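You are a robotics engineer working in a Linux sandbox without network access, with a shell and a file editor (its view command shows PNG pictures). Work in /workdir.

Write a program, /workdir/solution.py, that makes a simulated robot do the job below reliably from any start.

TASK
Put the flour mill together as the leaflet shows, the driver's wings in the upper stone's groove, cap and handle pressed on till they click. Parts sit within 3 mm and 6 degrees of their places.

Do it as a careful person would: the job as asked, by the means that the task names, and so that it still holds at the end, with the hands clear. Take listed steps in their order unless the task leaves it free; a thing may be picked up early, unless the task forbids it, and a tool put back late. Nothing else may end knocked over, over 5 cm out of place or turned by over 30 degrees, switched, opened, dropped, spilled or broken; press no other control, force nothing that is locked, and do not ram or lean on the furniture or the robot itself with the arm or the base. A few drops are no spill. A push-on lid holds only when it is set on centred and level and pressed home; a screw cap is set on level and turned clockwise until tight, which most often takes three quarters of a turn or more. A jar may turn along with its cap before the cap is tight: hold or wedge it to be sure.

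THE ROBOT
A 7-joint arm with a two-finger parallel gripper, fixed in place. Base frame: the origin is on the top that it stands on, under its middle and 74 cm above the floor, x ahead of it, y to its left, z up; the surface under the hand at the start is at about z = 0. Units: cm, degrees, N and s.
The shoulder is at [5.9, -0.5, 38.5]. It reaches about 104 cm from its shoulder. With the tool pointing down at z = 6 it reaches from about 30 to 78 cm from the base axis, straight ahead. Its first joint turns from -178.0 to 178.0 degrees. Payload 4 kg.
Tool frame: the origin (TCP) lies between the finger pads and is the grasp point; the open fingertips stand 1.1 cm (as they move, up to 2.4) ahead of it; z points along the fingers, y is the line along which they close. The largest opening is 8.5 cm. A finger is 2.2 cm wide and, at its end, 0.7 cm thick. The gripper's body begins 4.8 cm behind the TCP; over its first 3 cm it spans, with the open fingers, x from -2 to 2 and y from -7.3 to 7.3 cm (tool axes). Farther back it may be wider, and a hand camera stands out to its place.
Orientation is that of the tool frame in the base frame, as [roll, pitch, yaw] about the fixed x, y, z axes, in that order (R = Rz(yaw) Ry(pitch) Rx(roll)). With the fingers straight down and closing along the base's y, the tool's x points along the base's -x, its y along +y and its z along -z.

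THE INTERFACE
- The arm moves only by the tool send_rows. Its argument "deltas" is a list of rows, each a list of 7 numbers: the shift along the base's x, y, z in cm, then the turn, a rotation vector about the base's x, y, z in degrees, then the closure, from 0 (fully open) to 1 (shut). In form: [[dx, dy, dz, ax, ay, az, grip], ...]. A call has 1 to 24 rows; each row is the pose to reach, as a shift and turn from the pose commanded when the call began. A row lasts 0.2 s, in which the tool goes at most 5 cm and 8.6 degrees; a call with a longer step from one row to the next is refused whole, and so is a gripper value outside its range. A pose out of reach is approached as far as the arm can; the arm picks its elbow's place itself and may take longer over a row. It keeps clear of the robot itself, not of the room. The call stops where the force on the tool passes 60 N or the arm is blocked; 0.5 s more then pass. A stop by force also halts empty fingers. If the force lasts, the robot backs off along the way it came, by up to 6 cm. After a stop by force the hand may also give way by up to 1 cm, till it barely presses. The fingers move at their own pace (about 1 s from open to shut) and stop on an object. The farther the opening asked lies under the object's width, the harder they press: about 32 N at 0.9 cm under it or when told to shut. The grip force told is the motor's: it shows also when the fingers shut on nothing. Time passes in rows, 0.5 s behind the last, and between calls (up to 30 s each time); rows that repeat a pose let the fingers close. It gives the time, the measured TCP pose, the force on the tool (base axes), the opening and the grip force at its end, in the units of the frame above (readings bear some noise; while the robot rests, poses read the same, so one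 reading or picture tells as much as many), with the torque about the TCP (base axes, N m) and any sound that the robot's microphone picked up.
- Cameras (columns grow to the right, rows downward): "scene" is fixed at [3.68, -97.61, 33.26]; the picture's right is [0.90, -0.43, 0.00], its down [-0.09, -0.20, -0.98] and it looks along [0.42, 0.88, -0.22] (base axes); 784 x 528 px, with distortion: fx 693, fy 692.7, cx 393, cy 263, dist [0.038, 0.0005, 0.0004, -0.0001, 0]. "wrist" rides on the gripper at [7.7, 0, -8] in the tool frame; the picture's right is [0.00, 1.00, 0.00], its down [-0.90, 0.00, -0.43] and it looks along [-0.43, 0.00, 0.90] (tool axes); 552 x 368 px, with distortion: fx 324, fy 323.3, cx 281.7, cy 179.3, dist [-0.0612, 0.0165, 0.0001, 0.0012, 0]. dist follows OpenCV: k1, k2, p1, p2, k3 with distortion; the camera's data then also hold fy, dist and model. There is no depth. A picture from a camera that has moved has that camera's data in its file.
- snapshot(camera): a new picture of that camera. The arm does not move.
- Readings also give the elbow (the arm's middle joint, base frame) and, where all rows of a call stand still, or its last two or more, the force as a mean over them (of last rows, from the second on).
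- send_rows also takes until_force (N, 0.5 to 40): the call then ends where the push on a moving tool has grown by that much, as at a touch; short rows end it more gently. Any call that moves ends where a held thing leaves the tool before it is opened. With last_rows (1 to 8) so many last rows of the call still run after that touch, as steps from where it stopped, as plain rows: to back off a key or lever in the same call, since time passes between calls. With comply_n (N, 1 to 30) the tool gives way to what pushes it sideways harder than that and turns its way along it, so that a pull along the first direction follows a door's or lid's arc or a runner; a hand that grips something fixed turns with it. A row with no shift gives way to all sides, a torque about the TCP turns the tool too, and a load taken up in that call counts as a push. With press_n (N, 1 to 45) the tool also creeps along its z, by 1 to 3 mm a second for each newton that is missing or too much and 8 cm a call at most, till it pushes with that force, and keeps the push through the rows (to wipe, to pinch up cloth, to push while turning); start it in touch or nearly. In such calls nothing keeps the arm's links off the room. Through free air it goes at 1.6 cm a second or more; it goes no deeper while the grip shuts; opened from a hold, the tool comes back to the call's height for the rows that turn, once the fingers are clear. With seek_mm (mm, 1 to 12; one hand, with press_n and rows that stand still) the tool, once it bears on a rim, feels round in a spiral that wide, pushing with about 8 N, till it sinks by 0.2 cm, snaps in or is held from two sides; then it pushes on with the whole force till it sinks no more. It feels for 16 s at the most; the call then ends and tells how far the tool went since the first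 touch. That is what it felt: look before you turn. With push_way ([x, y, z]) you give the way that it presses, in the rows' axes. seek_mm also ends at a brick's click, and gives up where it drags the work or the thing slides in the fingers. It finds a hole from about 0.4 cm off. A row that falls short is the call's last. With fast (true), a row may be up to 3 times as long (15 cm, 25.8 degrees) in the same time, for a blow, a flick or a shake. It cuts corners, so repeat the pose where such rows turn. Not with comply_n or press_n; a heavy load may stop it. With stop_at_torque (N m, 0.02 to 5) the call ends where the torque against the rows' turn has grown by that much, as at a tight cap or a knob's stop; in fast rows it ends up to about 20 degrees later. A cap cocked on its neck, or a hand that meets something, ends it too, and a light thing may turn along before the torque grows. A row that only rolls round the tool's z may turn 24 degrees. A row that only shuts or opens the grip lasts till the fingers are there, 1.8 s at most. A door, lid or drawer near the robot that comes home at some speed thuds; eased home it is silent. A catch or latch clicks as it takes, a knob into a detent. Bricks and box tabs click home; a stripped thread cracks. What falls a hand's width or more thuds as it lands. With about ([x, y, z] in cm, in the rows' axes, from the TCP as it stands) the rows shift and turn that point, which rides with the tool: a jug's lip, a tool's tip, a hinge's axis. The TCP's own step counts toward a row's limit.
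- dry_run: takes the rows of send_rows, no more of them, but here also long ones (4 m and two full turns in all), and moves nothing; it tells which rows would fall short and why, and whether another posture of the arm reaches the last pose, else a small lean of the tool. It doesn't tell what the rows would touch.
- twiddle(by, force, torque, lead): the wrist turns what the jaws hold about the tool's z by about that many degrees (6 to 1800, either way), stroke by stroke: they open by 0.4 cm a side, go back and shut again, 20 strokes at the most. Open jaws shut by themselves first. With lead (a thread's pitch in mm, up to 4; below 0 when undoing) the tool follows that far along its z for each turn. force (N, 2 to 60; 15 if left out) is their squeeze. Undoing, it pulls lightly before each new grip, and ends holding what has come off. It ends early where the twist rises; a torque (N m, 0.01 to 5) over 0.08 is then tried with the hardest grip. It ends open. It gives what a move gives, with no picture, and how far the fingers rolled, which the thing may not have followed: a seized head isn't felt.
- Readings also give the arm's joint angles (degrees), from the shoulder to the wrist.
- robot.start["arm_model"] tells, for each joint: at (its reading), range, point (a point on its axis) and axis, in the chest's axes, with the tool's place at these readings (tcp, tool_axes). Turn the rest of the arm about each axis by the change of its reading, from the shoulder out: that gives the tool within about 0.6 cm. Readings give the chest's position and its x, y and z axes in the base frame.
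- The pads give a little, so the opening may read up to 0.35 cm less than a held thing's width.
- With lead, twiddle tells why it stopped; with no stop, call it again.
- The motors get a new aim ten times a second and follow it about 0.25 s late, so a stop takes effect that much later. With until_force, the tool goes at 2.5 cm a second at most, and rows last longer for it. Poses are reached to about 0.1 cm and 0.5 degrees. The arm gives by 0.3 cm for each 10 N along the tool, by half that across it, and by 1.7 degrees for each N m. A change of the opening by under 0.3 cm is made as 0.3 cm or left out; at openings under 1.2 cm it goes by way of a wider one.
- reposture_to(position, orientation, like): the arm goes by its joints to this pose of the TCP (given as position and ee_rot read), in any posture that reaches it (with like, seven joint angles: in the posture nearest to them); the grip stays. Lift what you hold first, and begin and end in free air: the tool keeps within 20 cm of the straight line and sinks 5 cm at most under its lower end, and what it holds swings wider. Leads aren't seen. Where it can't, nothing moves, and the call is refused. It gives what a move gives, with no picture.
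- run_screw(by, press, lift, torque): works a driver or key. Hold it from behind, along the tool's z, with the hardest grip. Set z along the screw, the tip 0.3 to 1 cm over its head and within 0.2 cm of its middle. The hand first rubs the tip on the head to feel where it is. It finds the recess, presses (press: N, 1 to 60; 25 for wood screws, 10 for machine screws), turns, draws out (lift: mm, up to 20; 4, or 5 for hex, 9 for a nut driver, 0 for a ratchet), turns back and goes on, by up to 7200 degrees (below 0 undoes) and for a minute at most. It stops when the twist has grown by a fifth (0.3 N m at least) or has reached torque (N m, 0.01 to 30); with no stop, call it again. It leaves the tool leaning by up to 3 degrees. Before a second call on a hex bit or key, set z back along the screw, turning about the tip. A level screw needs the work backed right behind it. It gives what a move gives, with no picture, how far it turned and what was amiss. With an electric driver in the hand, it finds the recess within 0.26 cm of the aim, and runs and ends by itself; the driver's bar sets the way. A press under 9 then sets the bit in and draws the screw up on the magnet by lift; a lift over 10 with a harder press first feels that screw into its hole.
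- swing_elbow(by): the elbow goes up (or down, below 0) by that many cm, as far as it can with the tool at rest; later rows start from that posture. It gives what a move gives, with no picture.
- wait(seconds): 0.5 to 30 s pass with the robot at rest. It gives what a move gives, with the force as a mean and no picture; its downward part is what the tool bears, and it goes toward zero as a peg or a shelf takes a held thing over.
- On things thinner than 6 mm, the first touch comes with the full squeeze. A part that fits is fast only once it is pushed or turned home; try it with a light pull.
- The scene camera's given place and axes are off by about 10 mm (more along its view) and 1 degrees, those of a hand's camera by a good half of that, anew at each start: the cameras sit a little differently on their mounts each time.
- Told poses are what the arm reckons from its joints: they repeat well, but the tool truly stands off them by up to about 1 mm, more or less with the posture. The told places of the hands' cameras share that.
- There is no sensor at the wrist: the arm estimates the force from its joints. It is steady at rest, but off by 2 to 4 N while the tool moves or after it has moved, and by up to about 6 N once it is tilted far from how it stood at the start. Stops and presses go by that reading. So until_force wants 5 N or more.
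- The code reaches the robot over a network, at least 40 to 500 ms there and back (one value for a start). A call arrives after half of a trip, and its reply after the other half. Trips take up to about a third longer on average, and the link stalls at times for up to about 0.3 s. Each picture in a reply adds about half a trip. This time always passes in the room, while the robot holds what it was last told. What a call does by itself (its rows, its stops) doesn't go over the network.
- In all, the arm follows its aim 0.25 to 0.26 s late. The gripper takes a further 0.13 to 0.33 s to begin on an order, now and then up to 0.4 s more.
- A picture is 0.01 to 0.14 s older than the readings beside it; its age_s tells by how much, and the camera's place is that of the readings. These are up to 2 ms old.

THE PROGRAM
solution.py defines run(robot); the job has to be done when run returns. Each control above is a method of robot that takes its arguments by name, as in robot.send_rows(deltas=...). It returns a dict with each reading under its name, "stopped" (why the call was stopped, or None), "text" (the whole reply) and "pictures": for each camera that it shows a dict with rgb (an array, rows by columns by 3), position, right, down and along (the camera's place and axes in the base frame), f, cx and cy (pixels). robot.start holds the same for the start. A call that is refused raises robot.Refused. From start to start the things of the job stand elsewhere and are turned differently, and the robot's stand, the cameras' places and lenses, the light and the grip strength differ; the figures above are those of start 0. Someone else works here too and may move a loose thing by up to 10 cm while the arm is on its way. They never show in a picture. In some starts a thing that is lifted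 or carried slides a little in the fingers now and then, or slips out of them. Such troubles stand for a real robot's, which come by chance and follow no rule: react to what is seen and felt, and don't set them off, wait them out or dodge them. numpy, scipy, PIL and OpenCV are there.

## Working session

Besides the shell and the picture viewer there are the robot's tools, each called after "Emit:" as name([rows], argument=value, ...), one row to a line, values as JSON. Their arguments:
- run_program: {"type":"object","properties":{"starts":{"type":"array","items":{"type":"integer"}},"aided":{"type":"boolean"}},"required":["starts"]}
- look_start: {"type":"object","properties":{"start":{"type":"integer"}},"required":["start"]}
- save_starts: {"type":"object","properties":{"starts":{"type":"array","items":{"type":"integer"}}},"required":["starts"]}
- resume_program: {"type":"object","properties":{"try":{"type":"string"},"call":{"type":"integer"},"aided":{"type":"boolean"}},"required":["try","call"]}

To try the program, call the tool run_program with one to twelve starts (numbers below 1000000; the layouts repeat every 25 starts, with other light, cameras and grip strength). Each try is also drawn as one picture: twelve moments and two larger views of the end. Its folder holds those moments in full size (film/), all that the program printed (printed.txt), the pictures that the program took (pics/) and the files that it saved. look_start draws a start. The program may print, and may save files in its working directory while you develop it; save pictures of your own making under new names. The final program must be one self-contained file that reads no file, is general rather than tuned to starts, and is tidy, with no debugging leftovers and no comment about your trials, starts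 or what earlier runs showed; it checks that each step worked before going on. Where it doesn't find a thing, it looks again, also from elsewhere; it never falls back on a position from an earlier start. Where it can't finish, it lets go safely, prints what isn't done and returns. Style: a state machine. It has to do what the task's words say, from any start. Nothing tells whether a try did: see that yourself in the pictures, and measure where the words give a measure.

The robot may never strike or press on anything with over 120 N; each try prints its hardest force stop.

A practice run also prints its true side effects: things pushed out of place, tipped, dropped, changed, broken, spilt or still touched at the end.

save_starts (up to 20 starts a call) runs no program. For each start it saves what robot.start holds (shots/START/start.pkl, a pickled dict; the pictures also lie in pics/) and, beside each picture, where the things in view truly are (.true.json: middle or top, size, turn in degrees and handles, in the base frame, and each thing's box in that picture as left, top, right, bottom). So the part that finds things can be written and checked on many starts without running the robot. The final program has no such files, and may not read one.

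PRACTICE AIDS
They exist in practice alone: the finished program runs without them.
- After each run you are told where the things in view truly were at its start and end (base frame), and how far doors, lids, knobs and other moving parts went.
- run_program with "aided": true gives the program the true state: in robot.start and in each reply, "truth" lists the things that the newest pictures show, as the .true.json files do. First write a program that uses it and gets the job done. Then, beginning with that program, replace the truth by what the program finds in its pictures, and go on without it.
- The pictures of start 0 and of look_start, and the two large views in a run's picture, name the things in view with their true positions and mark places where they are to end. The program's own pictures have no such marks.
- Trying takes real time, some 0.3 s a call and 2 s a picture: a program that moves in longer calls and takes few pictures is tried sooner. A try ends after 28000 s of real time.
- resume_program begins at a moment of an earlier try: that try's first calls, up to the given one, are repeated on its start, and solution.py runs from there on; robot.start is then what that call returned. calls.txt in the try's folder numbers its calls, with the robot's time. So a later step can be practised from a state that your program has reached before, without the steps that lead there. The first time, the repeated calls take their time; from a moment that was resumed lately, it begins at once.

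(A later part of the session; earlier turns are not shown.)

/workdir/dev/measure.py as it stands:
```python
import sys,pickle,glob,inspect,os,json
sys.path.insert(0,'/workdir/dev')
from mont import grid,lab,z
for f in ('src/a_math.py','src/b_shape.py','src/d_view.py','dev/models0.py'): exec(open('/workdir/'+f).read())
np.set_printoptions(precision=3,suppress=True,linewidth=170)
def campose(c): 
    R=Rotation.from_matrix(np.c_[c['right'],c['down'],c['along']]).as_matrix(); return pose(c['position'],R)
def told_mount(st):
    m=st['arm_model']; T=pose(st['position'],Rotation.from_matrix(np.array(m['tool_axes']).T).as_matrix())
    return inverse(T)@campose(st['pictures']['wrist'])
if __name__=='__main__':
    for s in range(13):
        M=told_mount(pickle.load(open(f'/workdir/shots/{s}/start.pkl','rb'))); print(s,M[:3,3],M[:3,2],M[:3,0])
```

```bash
cd /workdir && ls -la . src dev && wc -l src/*.py dev/*.py
```

```text
.:
total 64
drwxr-xr-x  9 agent agent  4096 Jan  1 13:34 .
drwxr-xr-x 22 root  root   4096 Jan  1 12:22 ..
drwxr-xr-x  2 agent agent  4096 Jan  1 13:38 dev
drwxr-xr-x  2 agent agent  4096 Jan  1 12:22 pics
drwxr-xr-x 23 agent agent  4096 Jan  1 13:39 runs
drwxr-xr-x 15 agent agent  4096 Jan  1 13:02 shots
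-rw-r--r--  1 agent agent 24082 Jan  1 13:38 solution.py
drwxr-xr-x  2 agent agent  4096 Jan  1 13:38 src
drwxr-xr-x  3 agent agent  4096 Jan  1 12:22 start0
drwxr-xr-x  2 agent agent  4096 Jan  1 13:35 tmp

dev:
total 52
drwxr-xr-x 2 agent agent 4096 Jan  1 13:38 .
drwxr-xr-x 9 agent agent 4096 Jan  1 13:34 ..
-rw-r--r-- 1 agent agent 4696 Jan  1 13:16 base0.py
-rw-r--r-- 1 agent agent 1036 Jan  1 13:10 ex1.py
-rw-r--r-- 1 agent agent 2457 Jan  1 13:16 ex2.py
-rw-r--r-- 1 agent agent 2139 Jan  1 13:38 ex3.py
-rw-r--r-- 1 agent agent  742 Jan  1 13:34 measure.py
-rw-r--r-- 1 agent agent 5720 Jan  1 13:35 measure2.py
-rw-r--r-- 1 agent agent 2693 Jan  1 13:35 models0.py
-rw-r--r-- 1 agent agent  682 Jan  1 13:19 mont.py
-rw-r--r-- 1 agent agent 1863 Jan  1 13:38 rec.py

src:
total 36
drwxr-xr-x 2 agent agent 4096 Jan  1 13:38 .
drwxr-xr-x 9 agent agent 4096 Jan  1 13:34 ..
-rw-r--r-- 1 agent agent 1824 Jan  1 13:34 a_math.py
-rw-r--r-- 1 agent agent 3581 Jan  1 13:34 b_shape.py
-rw-r--r-- 1 agent agent 3833 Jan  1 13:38 c_parts.py
-rw-r--r-- 1 agent agent 6346 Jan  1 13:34 d_view.py
-rw-r--r-- 1 agent agent 4496 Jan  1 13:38 f_kin.py
   73 src/a_math.py
   76 src/b_shape.py
   89 src/c_parts.py
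  134 src/d_view.py
  105 src/f_kin.py
   92 dev/base0.py
   28 dev/ex1.py
   47 dev/ex2.py
   34 dev/ex3.py
   13 dev/measure.py
   91 dev/measure2.py
   23 dev/models0.py
   11 dev/mont.py
   29 dev/rec.py
  845 total
```

```bash
cd /workdir && cat src/a_math.py src/b_shape.py src/c_parts.py
```

```text
import math

import cv2
import numpy as np
from scipy.spatial.transform import Rotation

# ----------------------------------------------------------------------------
# Poses: 4 x 4 matrices, in cm and degrees
# ----------------------------------------------------------------------------

X, Y, Z = np.eye(3)


def unit(v):
    v = np.asarray(v, float)
    return v / np.maximum(np.linalg.norm(v, axis=-1, keepdims=True), 1e-12)


def pose(place=(0, 0, 0), axes=None):
    out = np.eye(4)
    out[:3, 3] = place
    if axes is not None:
        out[:3, :3] = axes
    return out


def shift(x=0.0, y=0.0, z=0.0):
    return pose((x, y, z))


def turn(x=0.0, y=0.0, z=0.0):
    """The turn by a rotation vector."""
    return pose(axes=cv2.Rodrigues(np.radians([float(x), float(y), float(z)]))[0])


def inverse(a):
    return pose(-a[:3, :3].T @ a[:3, 3], a[:3, :3].T)


def apply(a, points):
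    return np.asarray(points, float) @ a[:3, :3].T + a[:3, 3]


def rotvec(a):
    return Rotation.from_matrix(a[:3, :3]).as_rotvec(degrees=True)


def nudged(a, step, about=None):
    """The pose a, turned by step[3:] about a point (its origin) and shifted by step[:3]."""
    about = a[:3, 3] if about is None else np.asarray(about, float)
    return pose(about + step[:3]) @ turn(*step[3:]) @ pose(-about) @ a


def change(a, b):
    """The step that takes the pose a to the pose b."""
    return np.r_[b[:3, 3] - a[:3, 3], rotvec(b @ inverse(a))]


def angle(u, v):
    return math.degrees(math.acos(np.clip(unit(u) @ unit(v), -1, 1)))


def heading(v):
    return math.degrees(math.atan2(v[1], v[0]))


def wrap(degrees, period=360.0):
    return (degrees + period / 2) % period - period / 2


def swing(u, v):
    """The least turn that takes the direction u to v."""
    return turn(*(unit(np.cross(u, v)) * angle(u, v)))


# ----------------------------------------------------------------------------
# Shapes
# ----------------------------------------------------------------------------

class Shape:
    """A body made of flat four-cornered faces, with the edges between them."""

    def __init__(self, corners, faces, stuff, edges, sides, marks):
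        self.corners, self.faces, self.stuff = corners, faces, stuff
        self.edges, self.sides, self.marks = edges, sides, marks
        quads = corners[faces]
        across = np.cross(quads[:, 2] - quads[:, 0], quads[:, 3] - quads[:, 1])
        self.areas = np.linalg.norm(across, axis=1) / 2
        self.normals = unit(across)
        self.offsets = (self.normals * quads[:, 0]).sum(1)
        bend = (self.normals[sides[:, 0]] * self.normals[sides[:, 1]]).sum(1)
        self.sharp = (bend < 0.88) & marks
        self.middle = (corners.min(0) + corners.max(0)) / 2
        self.radius = np.linalg.norm(corners - self.middle, axis=1).max()

    def __add__(self, other):
        corners, faces = len(self.corners), len(self.faces)
        return Shape(np.vstack([self.corners, other.corners]),
                     np.vstack([self.faces, other.faces + corners]),
                     np.r_[self.stuff, other.stuff],
                     np.vstack([self.edges, other.edges + corners]),
                     np.vstack([self.sides, other.sides + faces]),
                     np.r_[self.marks, other.marks])

    def moved(self, by):
        return Shape(apply(by, self.corners), self.faces, self.stuff, self.edges, self.sides, self.marks)

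    def scatter(self, count):
        """Points spread evenly over the surface, and the face of each."""
        k = np.arange(count) + 0.5
        face = np.searchsorted(np.cumsum(self.areas) / self.areas.sum(), k / count)
        u, v = (k * 0.7548777 % 1)[:, None], (k * 0.5698403 % 1)[:, None]
        q = self.corners[self.faces[face]]
        return (q[:, 0] * (1 - u) + q[:, 1] * u) * (1 - v) + (q[:, 3] * (1 - u) + q[:, 2] * u) * v, face


def sweep(outline, profile, stuff, plain=()):
    """A closed profile of (scale, z) pairs, swept round an outline. Rings in plain show no edge."""
    n, m = len(outline), len(profile)
    corners = np.array([(x * r, y * r, z) for r, z in profile for x, y in outline], float)
    i, j = (a.ravel() for a in np.mgrid[:m, :n])
    here, beside, above = i * n + j, i * n + (j + 1) % n, (i + 1) % m * n + j
    faces = np.c_[here, beside, (i + 1) % m * n + (j + 1) % n, above]
    edges = np.r_[np.c_[here, beside], np.c_[here, above]]
    sides = np.r_[np.c_[here, (i - 1) % m * n + j], np.c_[here, i * n + (j - 1) % n]]
    radii = np.array([r for r, _ in profile])
    real = np.r_[radii[i] > 0, radii[i] + radii[(i + 1) % m] > 0]
    marks = np.r_[~np.isin(i, plain), np.ones(n * m, bool)]
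    return Shape(corners, faces, np.full(n * m, stuff), edges[real], sides[real], marks[real])


def lathe(profile, stuff, count=32, plain=()):
    """A turned body; its profile of (radius, z) goes up on the outside."""
    turns = np.arange(count) * 2 * math.pi / count
    return sweep(np.c_[np.cos(turns), np.sin(turns)], profile, stuff, plain)


def disc(radius, low, high, stuff):
    return lathe([(0, low), (radius, low), (radius, high), (0, high)], stuff, 24)


def box(xs, ys, zs, stuff):
    a, b = (xs[1] - xs[0]) / 2, (ys[1] - ys[0]) / 2
    body = sweep([(a, -b), (a, b), (-a, b), (-a, -b)], [(0, zs[0]), (1, zs[0]), (1, zs[1]), (0, zs[1])], stuff)
    return body.moved(shift(xs[0] + a, ys[0] + b))


def both(size):
    return -size / 2, size / 2


# ----------------------------------------------------------------------------
# The kit. Each part's origin is on its axis, at its foot, as it sits in the mill.
# The mill's frame: origin under the bush, x to the right, the drawer at -y.
# ----------------------------------------------------------------------------

WOOD, STEEL, IRON, COPPER, BRASS, GRANITE, SANDSTONE, PINE, OAK, PAPER, MIRROR, TABLE = range(12)
PRINT = 0.01

DECK, BUSH_TOP, FRONT, SILL = 6.2, 7.0, -9.5, 0.7
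STONE, GROOVE = 2.2, 0.8
SPINDLE_LENGTH, SHOULDER = 15.5, 14.25
PIN_AT, PIN_TOP = 8.2, 2.9
BOARD = 1.0


def housing_shape():
    bush = lathe([(0.75, DECK), (1.7, DECK), (1.7, 6.58), (1.4, BUSH_TOP), (0.75, BUSH_TOP)], STEEL)
    return (box(both(17), (FRONT, 7), (SILL, DECK), OAK) + box(both(17), (FRONT, 7), (0, SILL), IRON) + bush
            + box(both(2.8), (-5.2, -4.2), (DECK, DECK + PRINT), IRON)
            + box(both(5.65), (FRONT - PRINT, FRONT), (SILL, 4.25), IRON))


def stone_shape(stuff):
    return lathe([(1.8, 0), (5, 0), (5, STONE), (1.8, STONE)], stuff, 48)


def runner_shape():
    half = box((1.8, 5), both(0.9), (STONE, STONE + PRINT), IRON)
    return stone_shape(SANDSTONE) + half + half.moved(turn(z=180))


def spindle_shape():
    return (lathe([(0, 0), (0.3, 0), (0.5, 0.3), (0.5, 4.2), (0, 4.2)], MIRROR, 16)
            + box(both(0.87), both(0.87), (4.2, SHOULDER), MIRROR)
            + lathe([(0, SHOULDER), (0.35, SHOULDER), (0.35, 15.27), (0.22, SPINDLE_LENGTH), (0, SPINDLE_LENGTH)],
                    STEEL, 16))


def driver_shape():
    return (disc(1.18, 0, 2.4, IRON) + box(both(7.2), both(0.79), (0.2, 0.8), IRON)
            + box(both(0.93), both(0.93), (2.4, 2.4 + PRINT), IRON))


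def hopper_shape():
    return lathe([(5.1, 0), (5.3, 0), (5.3, 0.6), (5.85, 0.6), (5.85, 0.8), (2.5, 0.81), (5, 3.3), (5, 4.6),
                  (4.7, 4.6), (4.7, 3.32), (1.98, 0.78), (1.98, 0.6), (5.1, 0.6)], COPPER, 40)


def bar_shape():
    foot = box((5.33, 5.7), both(1.75), (0, 0.7), IRON)
    return (box(both(11.4), both(2.2), (0.7, 1.7), IRON) + disc(0.71, 1.7, 1.7 + PRINT, IRON)
            + foot + foot.moved(turn(z=180)))


def crank_shape():
    pin = lathe([(0, 0.8), (0.39, 0.8), (0.39, 2.6), (0.26, PIN_TOP), (0, PIN_TOP)], STEEL, 16)
    return (disc(1.17, 0, 1.58, STEEL) + box((0.6, 9.2), both(1.55), (0, 0.8), STEEL) + pin.moved(shift(PIN_AT))
            + box(both(0.93), both(0.93), (1.58, 1.58 + PRINT), IRON))


def drawer_shape():
    walls = sweep([(1, -1), (1, 1), (-1, 1), (-1, -1)],
                  [(0, 0), (1, 0), (1, 3.17), (0.5, 3.17), (0.5, 0.4), (0, 0.4)], WOOD)
    side, inner = np.sign(walls.corners[:, :2]), np.abs(walls.corners[:, :1]) < 1
    walls.corners[:, :2] = side * (np.array([2.8, 3.9]) - inner * np.where(side < 0, [0.38, PRINT], 0.38))
    knob = lathe([(0, 0.56), (0.48, 0.56), (0.48, 1.3), (0.88, 1.3), (0.88, 2.1), (0.7, 2.3), (0, 2.3)], IRON, 20)
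    return (walls.moved(shift(y=3.9)) + box(both(6.6), (-0.56, 0), (0, 3.68), WOOD)
            + knob.moved(shift(z=2) @ turn(x=90)))


SHAPES = {
    "housing": housing_shape(),
    "bed stone": stone_shape(GRANITE),
    "runner stone": runner_shape(),
    "spindle": spindle_shape(),
    "driver": driver_shape(),
    "spring": lathe([(0.86, 0), (1.04, 0), (1.04, 3.15), (0.86, 3.15)], STEEL, 24),
    "hoop": lathe([(5.39, 0), (5.85, 0), (5.85, 5.4), (5.39, 5.4)], WOOD, 48),
    "hopper": hopper_shape(),
    "bar": bar_shape(),
    "crank": crank_shape(),
    "cap": lathe([(0, 0), (1.09, 0), (1.09, 1.35), (0.99, 1.66), (0.57, 2), (0, 2)], BRASS, plain=(2, 3, 4)),
    "handle": lathe([(0, 0), (1, 0), (1.1, 2.12), (1.3, 3.4), (1.2, 4.2), (0.74, 4.6), (0, 4.6)], WOOD,
                    plain=(2, 3, 4, 5)),
    "drawer": drawer_shape(),
    "board": box(both(28), both(30), (0, BOARD), PINE),
}
```

```bash
cd /workdir && cat src/d_view.py src/f_kin.py dev/rec.py dev/ex3.py
```

```text
# ----------------------------------------------------------------------------
# Pictures, and fitting shapes to their edges
# ----------------------------------------------------------------------------

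class View:
    """One picture of the hand camera, with what is known to stand in its way."""

    def __init__(self, picture, tool, mount):
        self.rgb = np.asarray(picture["rgb"], np.float32)[:, :, :3]
        self.size = np.array(self.rgb.shape[1::-1])
        self.focal = np.array([picture["f"], picture.get("fy", picture["f"])], float)
        self.centre = np.array([picture["cx"], picture["cy"]], float)
        self.lens = np.asarray(picture.get("dist", np.zeros(5)), float)
        self.tool = tool
        self.screens = []
        self.mounted(mount)
        red, green, blue = cv2.split(self.rgb)
        self.tones = cv2.merge([(red + green + blue) / 3, (red - blue) * 0.9, (red + blue - 2 * green) * 0.9])

    def mounted(self, mount):
        self.camera = self.tool @ mount
        self.from_base = inverse(self.camera)
        self.eye = self.camera[:3, 3]

    def pixels(self, points):
        p = apply(self.from_base, points)
        depth = np.maximum(p[..., 2], 0.5)
        x, y = np.clip(p[..., 0] / depth, -1.5, 1.5), np.clip(p[..., 1] / depth, -1.5, 1.5)
        k1, k2, p1, p2, k3 = self.lens
        rr = x * x + y * y
        gain = 1 + rr * (k1 + rr * (k2 + rr * k3))
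        bent = np.stack([x * gain + 2 * p1 * x * y + p2 * (rr + 2 * x * x),
                         y * gain + p1 * (rr + 2 * y * y) + 2 * p2 * x * y], -1)
        return bent * self.focal + self.centre

    def framed(self, pixels, margin=3):
        return ((pixels > margin) & (pixels < self.size - 1 - margin)).all(-1)

    def open_to(self, points):
        """Which points are in the picture and not behind the fingers or other known things."""
        seen = self.framed(self.pixels(points))
        for shape, at in self.screens:
            local = inverse(at)
            seen[seen] = ~hidden(shape, apply(local, self.eye), apply(local, points[seen]))
        return seen


def hidden(shape, eye, points, slack=0.06):
    """Which points lie behind the shape, seen from the eye."""
    out = np.zeros(len(points), bool)
    rays = points - eye
    reach = np.linalg.norm(rays, axis=1)
    rays = rays / reach[:, None]
    near = np.linalg.norm(np.cross(rays, shape.middle - eye), axis=1) < shape.radius
    if not near.any():
        return out
    height = shape.normals @ eye - shape.offsets
    front = (height > 1e-6) & (shape.areas > 1e-9)
    quads = shape.corners[shape.faces[front]] - eye
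    rays32 = rays[near].astype(np.float32)
    hit = rays32 @ -shape.normals[front].T.astype(np.float32) * (reach[near, None] - slack) > height[front]
    for k in range(4):
        wall = unit(np.cross(quads[:, k], quads[:, (k + 1) % 4]))
        hit &= rays32 @ wall.T.astype(np.float32) <= -1e-6 * np.abs(wall).sum(1)
    out[near] = hit.any(1)
    return out


def sample(image, pixels):
    flat = np.ascontiguousarray(pixels, np.float32).reshape(len(pixels), -1, 2)
    taken = cv2.remap(image, flat, None, cv2.INTER_LINEAR, borderMode=cv2.BORDER_REPLICATE)
    return taken.reshape(pixels.shape[:-1] + image.shape[2:])


def outline(shape, at, view, spacing=3.0):
    """Points on the edges that the view should show, and their directions, in the shape's frame."""
    eye = apply(inverse(at), view.eye)
    facing = (shape.normals @ eye > shape.offsets)[shape.sides]
    shown = np.flatnonzero((facing[:, 0] != facing[:, 1]) | (shape.sharp & facing.any(1)))
    ends = shape.corners[shape.edges[shown]]
    pixels = view.pixels(apply(at, ends))
    lengths = np.minimum(np.linalg.norm(pixels[:, 1] - pixels[:, 0], axis=1), 600) + 1e-9
    total = np.cumsum(lengths)
    along = np.arange(spacing / 2, total[-1], spacing)
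    edge = np.searchsorted(total, along)
    share = 1 - (total[edge] - along) / lengths[edge]
    ways = ends[edge, 1] - ends[edge, 0]
    points = ends[edge, 0] + ways * share[:, None]
    keep = view.open_to(apply(at, points))
    keep[keep] = ~hidden(shape, eye, points[keep])
    return points[keep], unit(ways[keep]), shown[edge[keep]], share[keep]


def across(view, points, ways):
    """The pixels of edge points and the picture's directions across the edges there."""
    pixels = view.pixels(points)
    along = unit(view.pixels(points + 0.05 * ways) - pixels)
    return pixels, np.c_[along[:, 1], -along[:, 0]]


def contrast(view, pixels, normals, reach, blend):
    """How sharply the picture changes at steps of half a pixel across each edge point."""
    steps = np.arange(-reach - 1, reach + 1.01, 0.5)
    sideways = np.arange(-blend, blend + 0.01, 1.0)
    tangents = np.c_[-normals[:, 1], normals[:, 0]]
    grid = (pixels[:, None, None] + steps[:, None, None] * normals[:, None, None]
            + sideways[:, None] * tangents[:, None, None])
    tones = sample(view.tones, grid).mean(2)
    slope = (tones[:, 4:] - tones[:, :-4] + tones[:, 3:-1] - tones[:, 1:-3]) / 3
    level = (tones[:, 4:, 0] + tones[:, :-4, 0]) / 2
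    return steps[2:-2], np.linalg.norm(slope, axis=2) * np.sqrt(140 / (level + 20))


def pulls(view, pixels, normals, spread, blend):
    """For each edge point, the way to the picture's likeliest edge near it, and the trust in that."""
    steps, strength = contrast(view, pixels, normals, math.ceil(2.5 * spread) + 1, blend)
    left, here, right = strength[:, :-2], strength[:, 1:-1], strength[:, 2:]
    peak = (here >= left) & (here > right)
    places = steps[1:-1] + 0.25 * (left - right) / np.minimum(left + right - 2 * here, -1e-6) * peak
    odds = peak * here ** 3 / (here ** 2.5 + 5.0 ** 2.5) * np.exp(-0.5 * (places / spread) ** 2)
    total = odds.sum(1) + 1e-9
    mean = (odds * places).sum(1) / total
    scatter = (odds * (places - mean[:, None]) ** 2).sum(1) / total
    return mean, total / (total + 1.0) / (1 + 4 * scatter / spread ** 2)


def slopes(view, points, normals, about):
    """How each edge point moves across its edge for a step of its body (cm and degrees)."""
    local = apply(view.from_base, points)
    scaled = normals * view.focal
    push = np.c_[scaled, -(scaled * local[:, :2]).sum(1) / local[:, 2]] / local[:, 2:] @ view.camera[:3, :3].T
    return np.c_[push, np.radians(np.cross(points - about, push))]


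# ----------------------------------------------------------------------------
# The arm's reach and the hand's bulk
# ----------------------------------------------------------------------------

SHOULDER_AT = np.array([6.0, 0.0, 38.48])
UPPER_ARM, FOREARM, WRIST_TO_TCP = 42.08, 31.44, 30.95
FARTHEST, NEAREST = 73.0, 25.2
FULL_OPENING = 8.52
DOWN = np.diag([1.0, -1.0, -1.0, 1.0])


def joints_for(tool):
    """The joint angles with the elbow up, or None out of reach."""
    wrist = tool[:3, 3] - WRIST_TO_TCP * tool[:3, 2] - SHOULDER_AT
    span = math.sqrt(wrist @ wrist)
    if not NEAREST - 0.3 < span < FARTHEST + 0.2:
        return None
    elbow = math.acos((span ** 2 - UPPER_ARM ** 2 - FOREARM ** 2) / (2 * UPPER_ARM * FOREARM))
    lean = (math.atan2(math.hypot(wrist[0], wrist[1]), wrist[2])
            - math.atan2(FOREARM * math.sin(elbow), UPPER_ARM + FOREARM * math.cos(elbow)))
    base = heading(wrist)
    m = (turn(y=-math.degrees(lean + elbow)) @ turn(z=-base) @ tool)[:3, :3] * (-1, -1, 1)
    return np.array([base, math.degrees(lean), 0.0, math.degrees(elbow), -heading(m[:, 2]),
                     angle(m[:, 2], Z), -heading((-m[2, 0], m[2, 1]))])


def strain(tool):
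    """How near the pose is to the arm's limits: 0 at ease, infinite beyond them."""
    q = joints_for(tool)
    if q is None or abs(q[4]) > 115 or not 10 < q[5] < 114 or abs(q[6]) > 168:
        return math.inf
    over = ((28 - q[3]) / 15, (q[3] - 135) / 10, (abs(q[4]) - 70) / 40, (22 - q[5]) / 12, (q[5] - 102) / 12,
            (abs(q[6]) - 125) / 35)
    return sum(max(v, 0) ** 2 for v in over)


def stance(tool):
    """A pose as x, y, z, the tool's tilt about the arm's radial and side axes, and its spin."""
    bearing = heading(tool[:3, 3] - SHOULDER_AT)
    local = turn(z=-bearing) @ tool
    tilt = swing(-Z, local[:3, 2])
    return np.r_[tool[:3, 3], rotvec(tilt)[:2], heading((inverse(tilt) @ local)[:3, 0])]


def from_stance(s):
    return pose(s[:3]) @ turn(z=heading(s[:3] - SHOULDER_AT)) @ turn(s[3], s[4]) @ turn(z=s[5]) @ DOWN


def within_reach(tool):
    """The pose, leant about the TCP just as far as the wrist needs to get there."""
    arm = tool[:3, 3] - SHOULDER_AT
    span = np.linalg.norm(arm - WRIST_TO_TCP * tool[:3, 2])
    allowed = min(max(span, NEAREST), FARTHEST)
    if allowed == span:
        return tool
    far = np.linalg.norm(arm)
    wanted = math.acos(np.clip((far ** 2 + WRIST_TO_TCP ** 2 - allowed ** 2) / (2 * far * WRIST_TO_TCP), -1, 1))
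    by = unit(np.cross(tool[:3, 2], arm)) * (angle(tool[:3, 2], arm) - math.degrees(wanted))
    return nudged(tool, np.r_[0, 0, 0, by])


def fingertip(opening):
    """How far the fingertips stand ahead of the TCP."""
    return math.sqrt(5.715 ** 2 - (0.5 * opening - 0.6) ** 2) - 3.29


def finger_boxes(opening):
    """The moving part of the hand, as (low, high) corners in the tool's frame."""
    inner, tip = opening / 2, fingertip(opening)
    one = np.array([[(-1.1, inner, tip - 1.3), (1.1, inner + 0.75, tip)],
                    [(-1.1, inner, tip - 3.75), (1.1, inner + 1.3, tip - 1.3)],
                    [(-1.9, inner, tip - 5.5), (1.9, inner + 3.1, tip - 3.75)],
                    [(-2.0, inner * 0.6, -4.81), (2.0, min(inner + 4.5, 7.4), max(tip - 5.5, -4.8))]])
    other = one.copy()
    other[:, :, 1] = -one[:, ::-1, 1]
    return np.r_[one, other]


BODY_BOXES = np.array([[(-2.0, -7.4, -9.5), (2.0, 7.4, -4.8)],
                       [(-3.8, -4.3, -26.0), (3.8, 4.3, -7.0)],
                       [(3.5, -1.7, -12.0), (10.2, 1.7, -6.0)],
                       [(-5.9, -2.2, -11.5), (-3.0, 2.2, -6.0)],
                       [(3.0, -5.0, -17.0), (8.6, 5.0, -10.8)],
                       [(-5.5, -6.0, -36.5), (5.5, 6.0, -22.0)]])
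BOX_CORNERS = np.array([(i, j, k) for i in (0, 1) for j in (0, 1) for k in (0, 1)])


def corners_of(boxes):
    return np.where(BOX_CORNERS, boxes[:, None, 1], boxes[:, None, 0]).reshape(-1, 3)


def box_gaps(points, boxes):
    """For each box, the distance of the nearest point; below zero inside it."""
    if not len(points):
        return np.full(len(boxes), 99.0)
    out = np.maximum(boxes[:, None, 0] - points, points - boxes[:, None, 1])
    return (np.sqrt((np.maximum(out, 0) ** 2).sum(2)) + np.minimum(out.max(2), 0)).min(1)


def hand_shape(opening):
    boxes = finger_boxes(opening)
    parts = [box(*b.T, IRON) for b in boxes[[0, 1, 2, 4, 5, 6]] + np.array([[-0.06], [0.06]])]
    return sum(parts[1:], parts[0])

import pickle, time
class Rec:
    """dev proxy: logs calls, keeps pictures with readings"""
    def __init__(s,robot):
        s._r=robot; s.start=robot.start; s.Refused=robot.Refused; s.n=0; s.last=robot.start; s.log=open('log.txt','w'); s.tag=''; s.truth={t['name']:t for t in robot.start.get('truth',[])}; s.pic=None
    def __getattr__(s,name):
        f=getattr(s._r,name)
        def call(**kw):
            o=f(**kw); s.n+=1
            for t in o.get('truth',[]) or []: s.truth[t['name']]=t
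            if name=='snapshot':
                d={k:v for k,v in s.last.items() if k not in('pictures','truth','text')}; d['pictures']=o['pictures']; d['truth']=o.get('truth'); d['tag']=s.tag
                pickle.dump(d,open(f's{s.n:04d}.pkl','wb')); s.pic=s.n
                s.log.write(f'  [{s.n}] snap\n')
            elif name!='dry_run':
                s.last=o; extra=[l for l in o['text'].split('\n') if l.split(':')[0] not in ('t','position','ee_rot','contact_force','wrist_torque','grip_width','grasp_force','joint angles','elbow','chest position','chest axes',"joints allow a turn about the tool's z of")]
                kk={k:(np.round(v,2).tolist() if k!='deltas' else (len(v),np.round(v[-1],2).tolist())) for k,v in kw.items()}
                s.log.write(f"  [{s.n}] {name if name!='send_rows' else ''} {kk} t={o['t']} p={o['position']} F={o['contact_force']} w={o['grip_width']} g={o['grasp_force']} q={[round(a) for a in o['joint angles']]} {o['stopped'] or ''} {extra or ''}\n")
            s.log.flush()
            return o
        return call
REC=[None]
def dbg(*a):
    t=' '.join(str(np.round(x,2)) if isinstance(x,(np.ndarray,float,np.floating)) else str(x) for x in a)
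    if REC[0]: REC[0].log.write(t+'\n'); REC[0].log.flush()
    elif VERBOSE: print(t)
VERBOSE=False
np.set_printoptions(precision=2,suppress=True,linewidth=200)
def tool_of(r): return pose(r['position'],Rotation.from_euler('xyz',r['ee_rot'],degrees=True).as_matrix())
NOM=pose([7.68,0.01,-8.1],turn(y=-25.5)[:3,:3]@np.array([[0,-1,0],[1,0,0],[0,0,1.]]))
def run(robot):
    r=REC[0]=Rec(robot)
    def go(goal,zs=34):
        cur=tool_of(r.last); a=stance(cur); b=stance(goal); q=r.last['joint angles']
        a[5]+=360*round((q[6]-a[5])/360)
        a1=a.copy();a1[2]=max(zs,a[2]); b1=b.copy(); b1[2]=max(zs,b[2])
        path=[within_reach(from_stance(u+(v-u)*t)) for u,v in((a,a1),(a1,b1),(b1,b)) for t in np.linspace(0,1,120)[1:]]
        pts=[cur]
        for i,p in enumerate(path):
            c=change(pts[-1],path[i+1]) if i+1<len(path) else None
            if c is None or np.linalg.norm(c[:3])>4.7 or np.linalg.norm(c[3:])>8.2: pts.append(p)
        pts=pts[1:]
        while pts:
            ch=pts[:20];pts=pts[20:]
            r.send_rows(deltas=[[float(x) for x in change(cur,p)]+[0.] for p in ch]); cur=ch[-1]
    def aim(target,dist,t0,t1,spin):
        s=np.r_[target,t0,t1,spin]
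        for _ in range(4):
            T=from_stance(s); cam=T@NOM; s[:3]+=target-(cam[:3,3]+cam[:3,2]*dist)
        return from_stance(s)
    def snap(tag): r.tag=tag; r.snapshot(camera='wrist')
    H=r.truth['flour mill housing']; Hp=pose([*H['centre'][:2],0])@turn(z=H['yaw'])@shift(y=1.25)
    for az in (-40,0,40):
        t=apply(turn(z=az),[60,0,0])+[6,0,0]; T=aim(t,58,0,-28,0); dbg(az,strain(T),T[:3,3]); go(T); snap('fan')
    c=apply(Hp,[0,-2,5])
    for t0,t1,sp,d in((0,-15,0,30),(0,0,70,24),(-15,10,130,27),(0,10,0,22),(15,10,-130,27),(0,0,-70,24)):
        T=aim(c,d,t0,t1,sp); dbg('cal',strain(T),T[:3,3]); go(T,26); snap('cal')
    for x,y in((-22,0),(-38,0),(22,0),(38,0)):
        c=apply(Hp,[x,y,1])
        for side in (-1,1):
            best=min(((strain(T)+abs(angle((T@NOM)[:3,2],-Z)-20)/10+abs(sp-side*60)/60+abs(t0)/50,i,T) for i,(t0,t1,sp) in enumerate((a,b,s) for a in(-15,0,15) for b in range(-60,30,10) for s in range(-120,121,30)) for T in [aim(c,40,t0,t1,sp)] if T[2,3]>29),key=lambda v:v[0])
            dbg('mid',best[0],best[2][:3,3]); go(best[2],32); snap('mid')
```

```bash
cd /workdir && cat dev/mont.py dev/measure2.py && ls runs runs/009_start0 && head -c 2500 runs/009_start0/log.txt
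```

```text
import cv2,numpy as np,pickle,sys,glob,os
def g(f,cam=None):
    o=pickle.load(open(f,'rb'))['pictures']; return (o[cam] if cam else list(o.values())[0])['rgb'][:,:,::-1]
def grid(ims,n):
    h=max(i.shape[0] for i in ims); w=max(i.shape[1] for i in ims)
    ims=[cv2.copyMakeBorder(np.ascontiguousarray(i),0,h-i.shape[0],0,w-i.shape[1],cv2.BORDER_CONSTANT) for i in ims]
    while len(ims)%n: ims.append(np.zeros_like(ims[0]))
    return np.vstack([np.hstack(ims[i:i+n]) for i in range(0,len(ims),n)])
def lab(i,t):
    i=np.ascontiguousarray(i); cv2.putText(i,t,(3,14),0,0.5,(0,255,255),1); return i
def z(im,f): return cv2.resize(im,None,fx=f,fy=f,interpolation=cv2.INTER_CUBIC)
from measure import *
NOM=pose([7.68,0.01,-8.1],turn(y=-25.5)[:3,:3]@np.array([[0,-1,0],[1,0,0],[0,0,1.]]))
PARTS={'housing':('flour mill housing',m_housing),'bed':('bed stone',m_bed),'runner':('runner stone',m_runner),'hoop':('wooden hoop',m_hoop),'hopper':('hopper',m_hopper),'driver':('winged driver',m_driver),'bar':('bearing bar',m_bar),'crank':('mill crank',m_crank),'cap':('spindle cap',m_cap),'handle':('crank handle',m_handle),'spring':('short spring',m_spring),'spindle':('spindle',m_spindle),'drawer':('flour drawer',m_drawer)}
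def defaults(fn): return {k:v.default for k,v in inspect.signature(fn).parameters.items()}
def load(run,start):
    T={}
    for f in glob.glob(f'/workdir/shots/{start}/pics/*.true.json'):
        for t in json.load(open(f))['things']: T[t['name']]=t
    out={}
    fingers=box(both(2.4),(4.2,5.6),(-4,1.2),DARK)+box(both(2.4),(-5.6,-4.2),(-4,1.2),DARK)
    for k,(n,fn) in PARTS.items():
        fs=sorted(glob.glob(f'/workdir/runs/{run}/{k}_*.pkl'))
        if not fs: continue
        vs=[]
        for f in fs:
            c=pickle.load(open(f,'rb'))['pictures']['wrist']; v=View(c,campose(c)@inverse(NOM),NOM); v.screens=[(fingers,v.tool)]; v.name=os.path.basename(f)[:-4]; vs.append(v)
        t=T[n]; sh=fn(); R=turn(z=t['yaw'])
        if k=='handle': R=turn(z=INIT.get('handle',0))@turn(y=85)
        at=pose(t['centre'])@R@pose(-sh.middle)
        out[k]=dict(views=vs,at=at,fn=fn,dims=defaults(fn),true=t)
    return out
INIT={'handle':0}
def joint(D,mount,spreads,free_mount=True,free_dims=False,keys=None,fixed={},upright=()):
    keys=keys or list(D)
    for sp in spreads:
        idx={};n=6
        for k in keys:
            names=[d for d in D[k]['dims'] if free_dims and d not in fixed.get(k,())]; idx[k]=(n,names); n+=6+len(names)
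        H=np.zeros((n,n));g=np.zeros(n);res={}
        for k in keys:
            d=D[k]; sh=d['fn'](**d['dims']); o,names=idx[k]
            dv=[(d['fn'](**{**d['dims'],m:d['dims'][m]+1e-3}).corners-sh.corners)/1e-3 for m in names]
            c=apply(d['at'],sh.middle); rr=[]
            for v in d['views']:
                v.mounted(mount)
                P,W,e,s=outline(sh,d['at'],v)
                if len(P)==0: continue
                Pw=apply(d['at'],P); px,nr=across(v,Pw,W@d['at'][:3,:3].T)
                r,w=pulls(v,px,nr,sp,5 if k in('bed','runner') else 2)
                J=np.zeros((len(P),n)); S=slopes(v,Pw,nr,c); J[:,o:o+6]=S
                Sm=slopes(v,Pw,nr,v.eye); Rt=v.tool[:3,:3]
                if free_mount: J[:,:3]=-Sm[:,:3]@Rt; J[:,3:6]=-Sm[:,3:]@Rt
                for i,dd in enumerate(dv):
                    m=dd[sh.edges[e,0]]*(1-s[:,None])+dd[sh.edges[e,1]]*s[:,None]
                    J[:,o+6+i]=((m@d['at'][:3,:3].T)*S[:,:3]).sum(1)
                w=w/(1+(r/sp)**2)
                H+=J.T@(J*w[:,None]); g+=J.T@(w*r); rr.append(np.sqrt((w*r*r).sum()/w.sum()))
            res[k]=np.round(rr,2)
            if k in upright:
                H[o+3,o+3]+=1e5;H[o+4,o+4]+=1e5
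        step=np.linalg.solve(H+np.eye(n)*(30 if free_dims else 1),g)*1.3
        mount=nudged(mount,step[:6])
        for k in keys:
            d=D[k];o,names=idx[k]; sh=d['fn'](**d['dims'])
            d['at']=nudged(d['at'],step[o:o+6],apply(d['at'],sh.middle))
            for i,m in enumerate(names): d['dims'][m]+=step[o+6+i]
    return mount,res
def show(D,keys,out,f=2.2,n=5,half=None):
    ims=[]
    for k in keys:
        d=D[k]; sh=d['fn'](**d['dims'])
        for v in d['views']:
            px=v.pixels(apply(d['at'],outline(sh,d['at'],v,4)[0])); lo=px.min(0);hi=px.max(0); c=(lo+hi)/2; h=max(hi-lo)/2+8; s=330/(2*h)
            M=np.array([[-s,0,165+s*c[0]],[0,-s,165+s*c[1]]])
            im=cv2.warpAffine(v.rgb[:,:,::-1].astype(np.uint8),M,(330,330),flags=cv2.INTER_CUBIC)
            for p in px@M[:,:2].T+M[:,2]: cv2.circle(im,tuple(np.round(p*16).astype(int)),10,(0,255,0),-1,cv2.LINE_AA,4)
            ims.append(lab(im,v.name))
    cv2.imwrite(out,grid(ims,n))
def report(D,res):
    for k,d in D.items():
        if k not in res: continue
        sh=d['fn'](**d['dims']); print(k,apply(d['at'],sh.middle)-d['true']['centre'],'yaw %.1f tilt %.1f'%(wrap(heading(d['at'][:3,0])-d['true']['yaw']),angle(d['at'][:3,2],Z)),res[k],{a:round(float(b),2) for a,b in d['dims'].items()})
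if __name__=='__main__':
    D=load('008_start5',5); D['hopper']['at']=pose(D['hopper']['true']['centre'])@shift(z=-2.3)
    up=[k for k in D if k!='handle']
    mount=nudged(NOM,np.array([0.0,0.15,1.2,0.5,-0.7,-0.2]))
    mount,res=joint(D,mount,[4,4,3,3,2,2],upright=up)
    fixed={'housing':('w',),'drawer':('fl','fw'),'spindle':('z0','fr'),'driver':('t','l'),'bar':('t','l'),'hopper':('f',),'crank':('z0',),'spring':('t',)}
    mount,res=joint(D,mount,[3,3,2,2,2,2,2,1.5,1.5,1.5,1.5,1,1,1,1,1,1,1,1],free_dims=True,upright=up,fixed=fixed)
    print(change(NOM,mount)); report(D,res)
    show(D,['driver','bar','cap','handle','spring','spindle'],'/workdir/tmp/m2.png',n=6)
    D5=D
    D=load('008_start2',2)
    for k in ('housing','drawer'): D[k]['dims']=dict(D5[k]['dims'])
    D['hoop']['at']=pose(D['hoop']['true']['centre'])@turn(*(np.array([-1,0.3,0])*6))@shift(z=-2.7)
    mount,res=joint(D,NOM,[10,10,8,8,6,6,4,4,3,3,2,2],keys=['housing','drawer'],upright=up)
    mount,res=joint(D,mount,[6,6,6,4,4,4,3,3,2,2],upright=up+['bed','runner'],free_mount=False)
    fixed={'housing':('w','base','ow','oz'),'drawer':('fl','fw'),'bed':('r','t'),'runner':('r','t'),'hoop':('r',)}
    mount,res=joint(D,mount,[3,3,2,2,2,2,2,1.5,1.5,1.5,1.5,1,1,1,1],free_dims=True,upright=up+['bed','runner'],fixed=fixed)
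    print(change(NOM,mount)); report(D,res)
    show(D,['bed','runner','hoop'],'/workdir/tmp/m.png',n=6)
runs:
002_start1
003_start3
004_start3
005_start2
005_start5
006_start2
006_start5
007_start2
007_start5
008_start2
008_start5
009_start0
009_start1
009_start11
009_start2
009_start3
009_start4
009_start6
009_start7
009_start8
009_start9

runs/009_start0:
calls.txt
film
film.png
log.txt
pics
printed.txt
s0003.pkl
s0005.pkl
s0007.pkl
s0009.pkl
s0011.pkl
s0013.pkl
s0015.pkl
s0017.pkl
s0019.pkl
s0021.pkl
s0023.pkl
s0026.pkl
s0028.pkl
s0030.pkl
s0032.pkl
s0034.pkl
s0036.pkl
solution.py
-40 0 [ 47.75 -35.02  47.19]
  [1]  {'deltas': (20, [1.43, -32.85, 12.81, 19.57, -15.82, -148.67, 0.0])} t=4.6 p=[47.01, -18.42, 42.79] F=[-0.2, -1.3, 0.4] w=8.52 g=0.0 q=[-35, 7, -13, 98, 2, 57, 51]  
  [2]  {'deltas': (10, [0.73, -16.64, 4.43, 13.73, -19.12, -65.06, 0.0])} t=7.2 p=[47.79, -35.03, 47.2] F=[0.9, 0.0, -0.1] w=8.52 g=0.1 q=[-39, 12, 2, 87, -1, 53, 1]  
  [3] snap
0 0 [60.49  0.01 47.19]
  [4]  {'deltas': (8, [12.7, 35.04, -0.01, -0.34, 0.12, 40.02, 0.0])} t=10.4 p=[60.41, -0.06, 47.26] F=[0.8, -0.1, 0.4] w=8.52 g=0.1 q=[-14, 13, -18, 86, 7, 53, -5]  
  [5] snap
40 0 [47.74 35.03 47.19]
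  [6]  {'deltas': (9, [-12.67, 35.09, -0.07, 0.49, -0.04, 39.84, 0.0])} t=13.0 p=[47.77, 35.0, 47.14] F=[1.3, -1.2, 0.0] w=8.52 g=0.0 q=[15, 15, -33, 86, 13, 54, -10]  
  [7] snap
cal 0 [ 52.41 -12.91  24.69]
  [8]  {'deltas': (12, [4.64, -47.91, -22.45, -2.76, 13.24, -55.16, 0.0])} t=17.2 p=[52.44, -12.8, 24.7] F=[0.6, -1.7, 1.0] w=8.52 g=0.0 q=[-22, 25, -9, 110, 8, 30, -7]  
  [9] snap
cal 0 [ 53.69 -10.64  18.56]
  [10]  {'deltas': (11, [1.25, 2.16, -6.14, -6.02, 15.12, 72.44, 0.0])} t=20.2 p=[53.65, -10.59, 18.48] F=[-0.5, -0.5, 1.0] w=8.52 g=0.0 q=[-29, 42, -27, 95, 24, 49, 50]  
  [11] snap
cal 0 [53.36 -5.8  20.13]
  [12]  {'deltas': (11, [-0.29, 4.79, 1.65, -5.4, 18.16, 65.16, 0.0])} t=23.3 p=[53.37, -5.84, 20.16] F=[0.6, -0.7, -0.3] w=8.52 g=0.0 q=[-18, 49, -36, 84, 39, 74, 94]  
  [13] snap
cal 0 [ 55.94 -13.89  16.27]
  [14]  {'deltas': (20, [2.57, -8.05, -3.89, -18.05, -14.1, -135.69, 0.0])} t=28.2 p=[55.98, -13.85, 16.24] F=[-0.3, 0.6, -0.5] w=8.52 g=0.0 q=[-20, 50, -8, 77, 7, 64, -5]  
  [15] snap
cal 0 [ 49.55 -19.52  20.13]
  [16]  {'deltas': (20, [-6.43, -5.67, 3.89, -8.36, 21.45, -135.82, 0.0])} t=33.1 p=[49.5, -19.58, 20.23] F=[-0.4, -0.8, 0.0] w=8.52 g=0.0 q=[-22, 44, 20, 85, -28, 69, -103]  
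  [17] snap
cal 0 [ 52.35 -15.53  18.56]
  [18]  {'deltas': (11, [2.85, 4.05, -1.67, -14.0, -13.19, 65.36, 0.0])} t=36.2 p=[52.42, -15.45, 18.51] F=[-0.5, -1.1, -0.5] w=8.52 g=0.0 q=[-14, 39, 8, 96, -7, 46, -63]  
  [19] snap
mid 0.21 [ 27.08 -29.81  29.41]
  [20]  {'deltas': (9, [-25.34, -14.36, 10.9, -6.74, -7.34, -26.48, 0.0])} t=39.0 p=[26.95, -29.82, 29.42] F=[0.3, 0.1, 0.9] w=8.52 g=0.0 q=[-34, 9, 24, 121, -6, 40, -53]  
  [21] snap
mid 0.21 [ 37.82 -17.88  29.4 ]
  [22]  {'deltas': (20, [10.87, 11.94, -0.02, -16.89, 15.46, 143.3, 0.0])} t=44.6 p=[37.88, -17.98, 29.42] F=[0.9, -1.2, -1.5] w=8.52 g=0.1 q=[-29, 10, 1, 120, 0, 40, 60]  
  [23] snap
```

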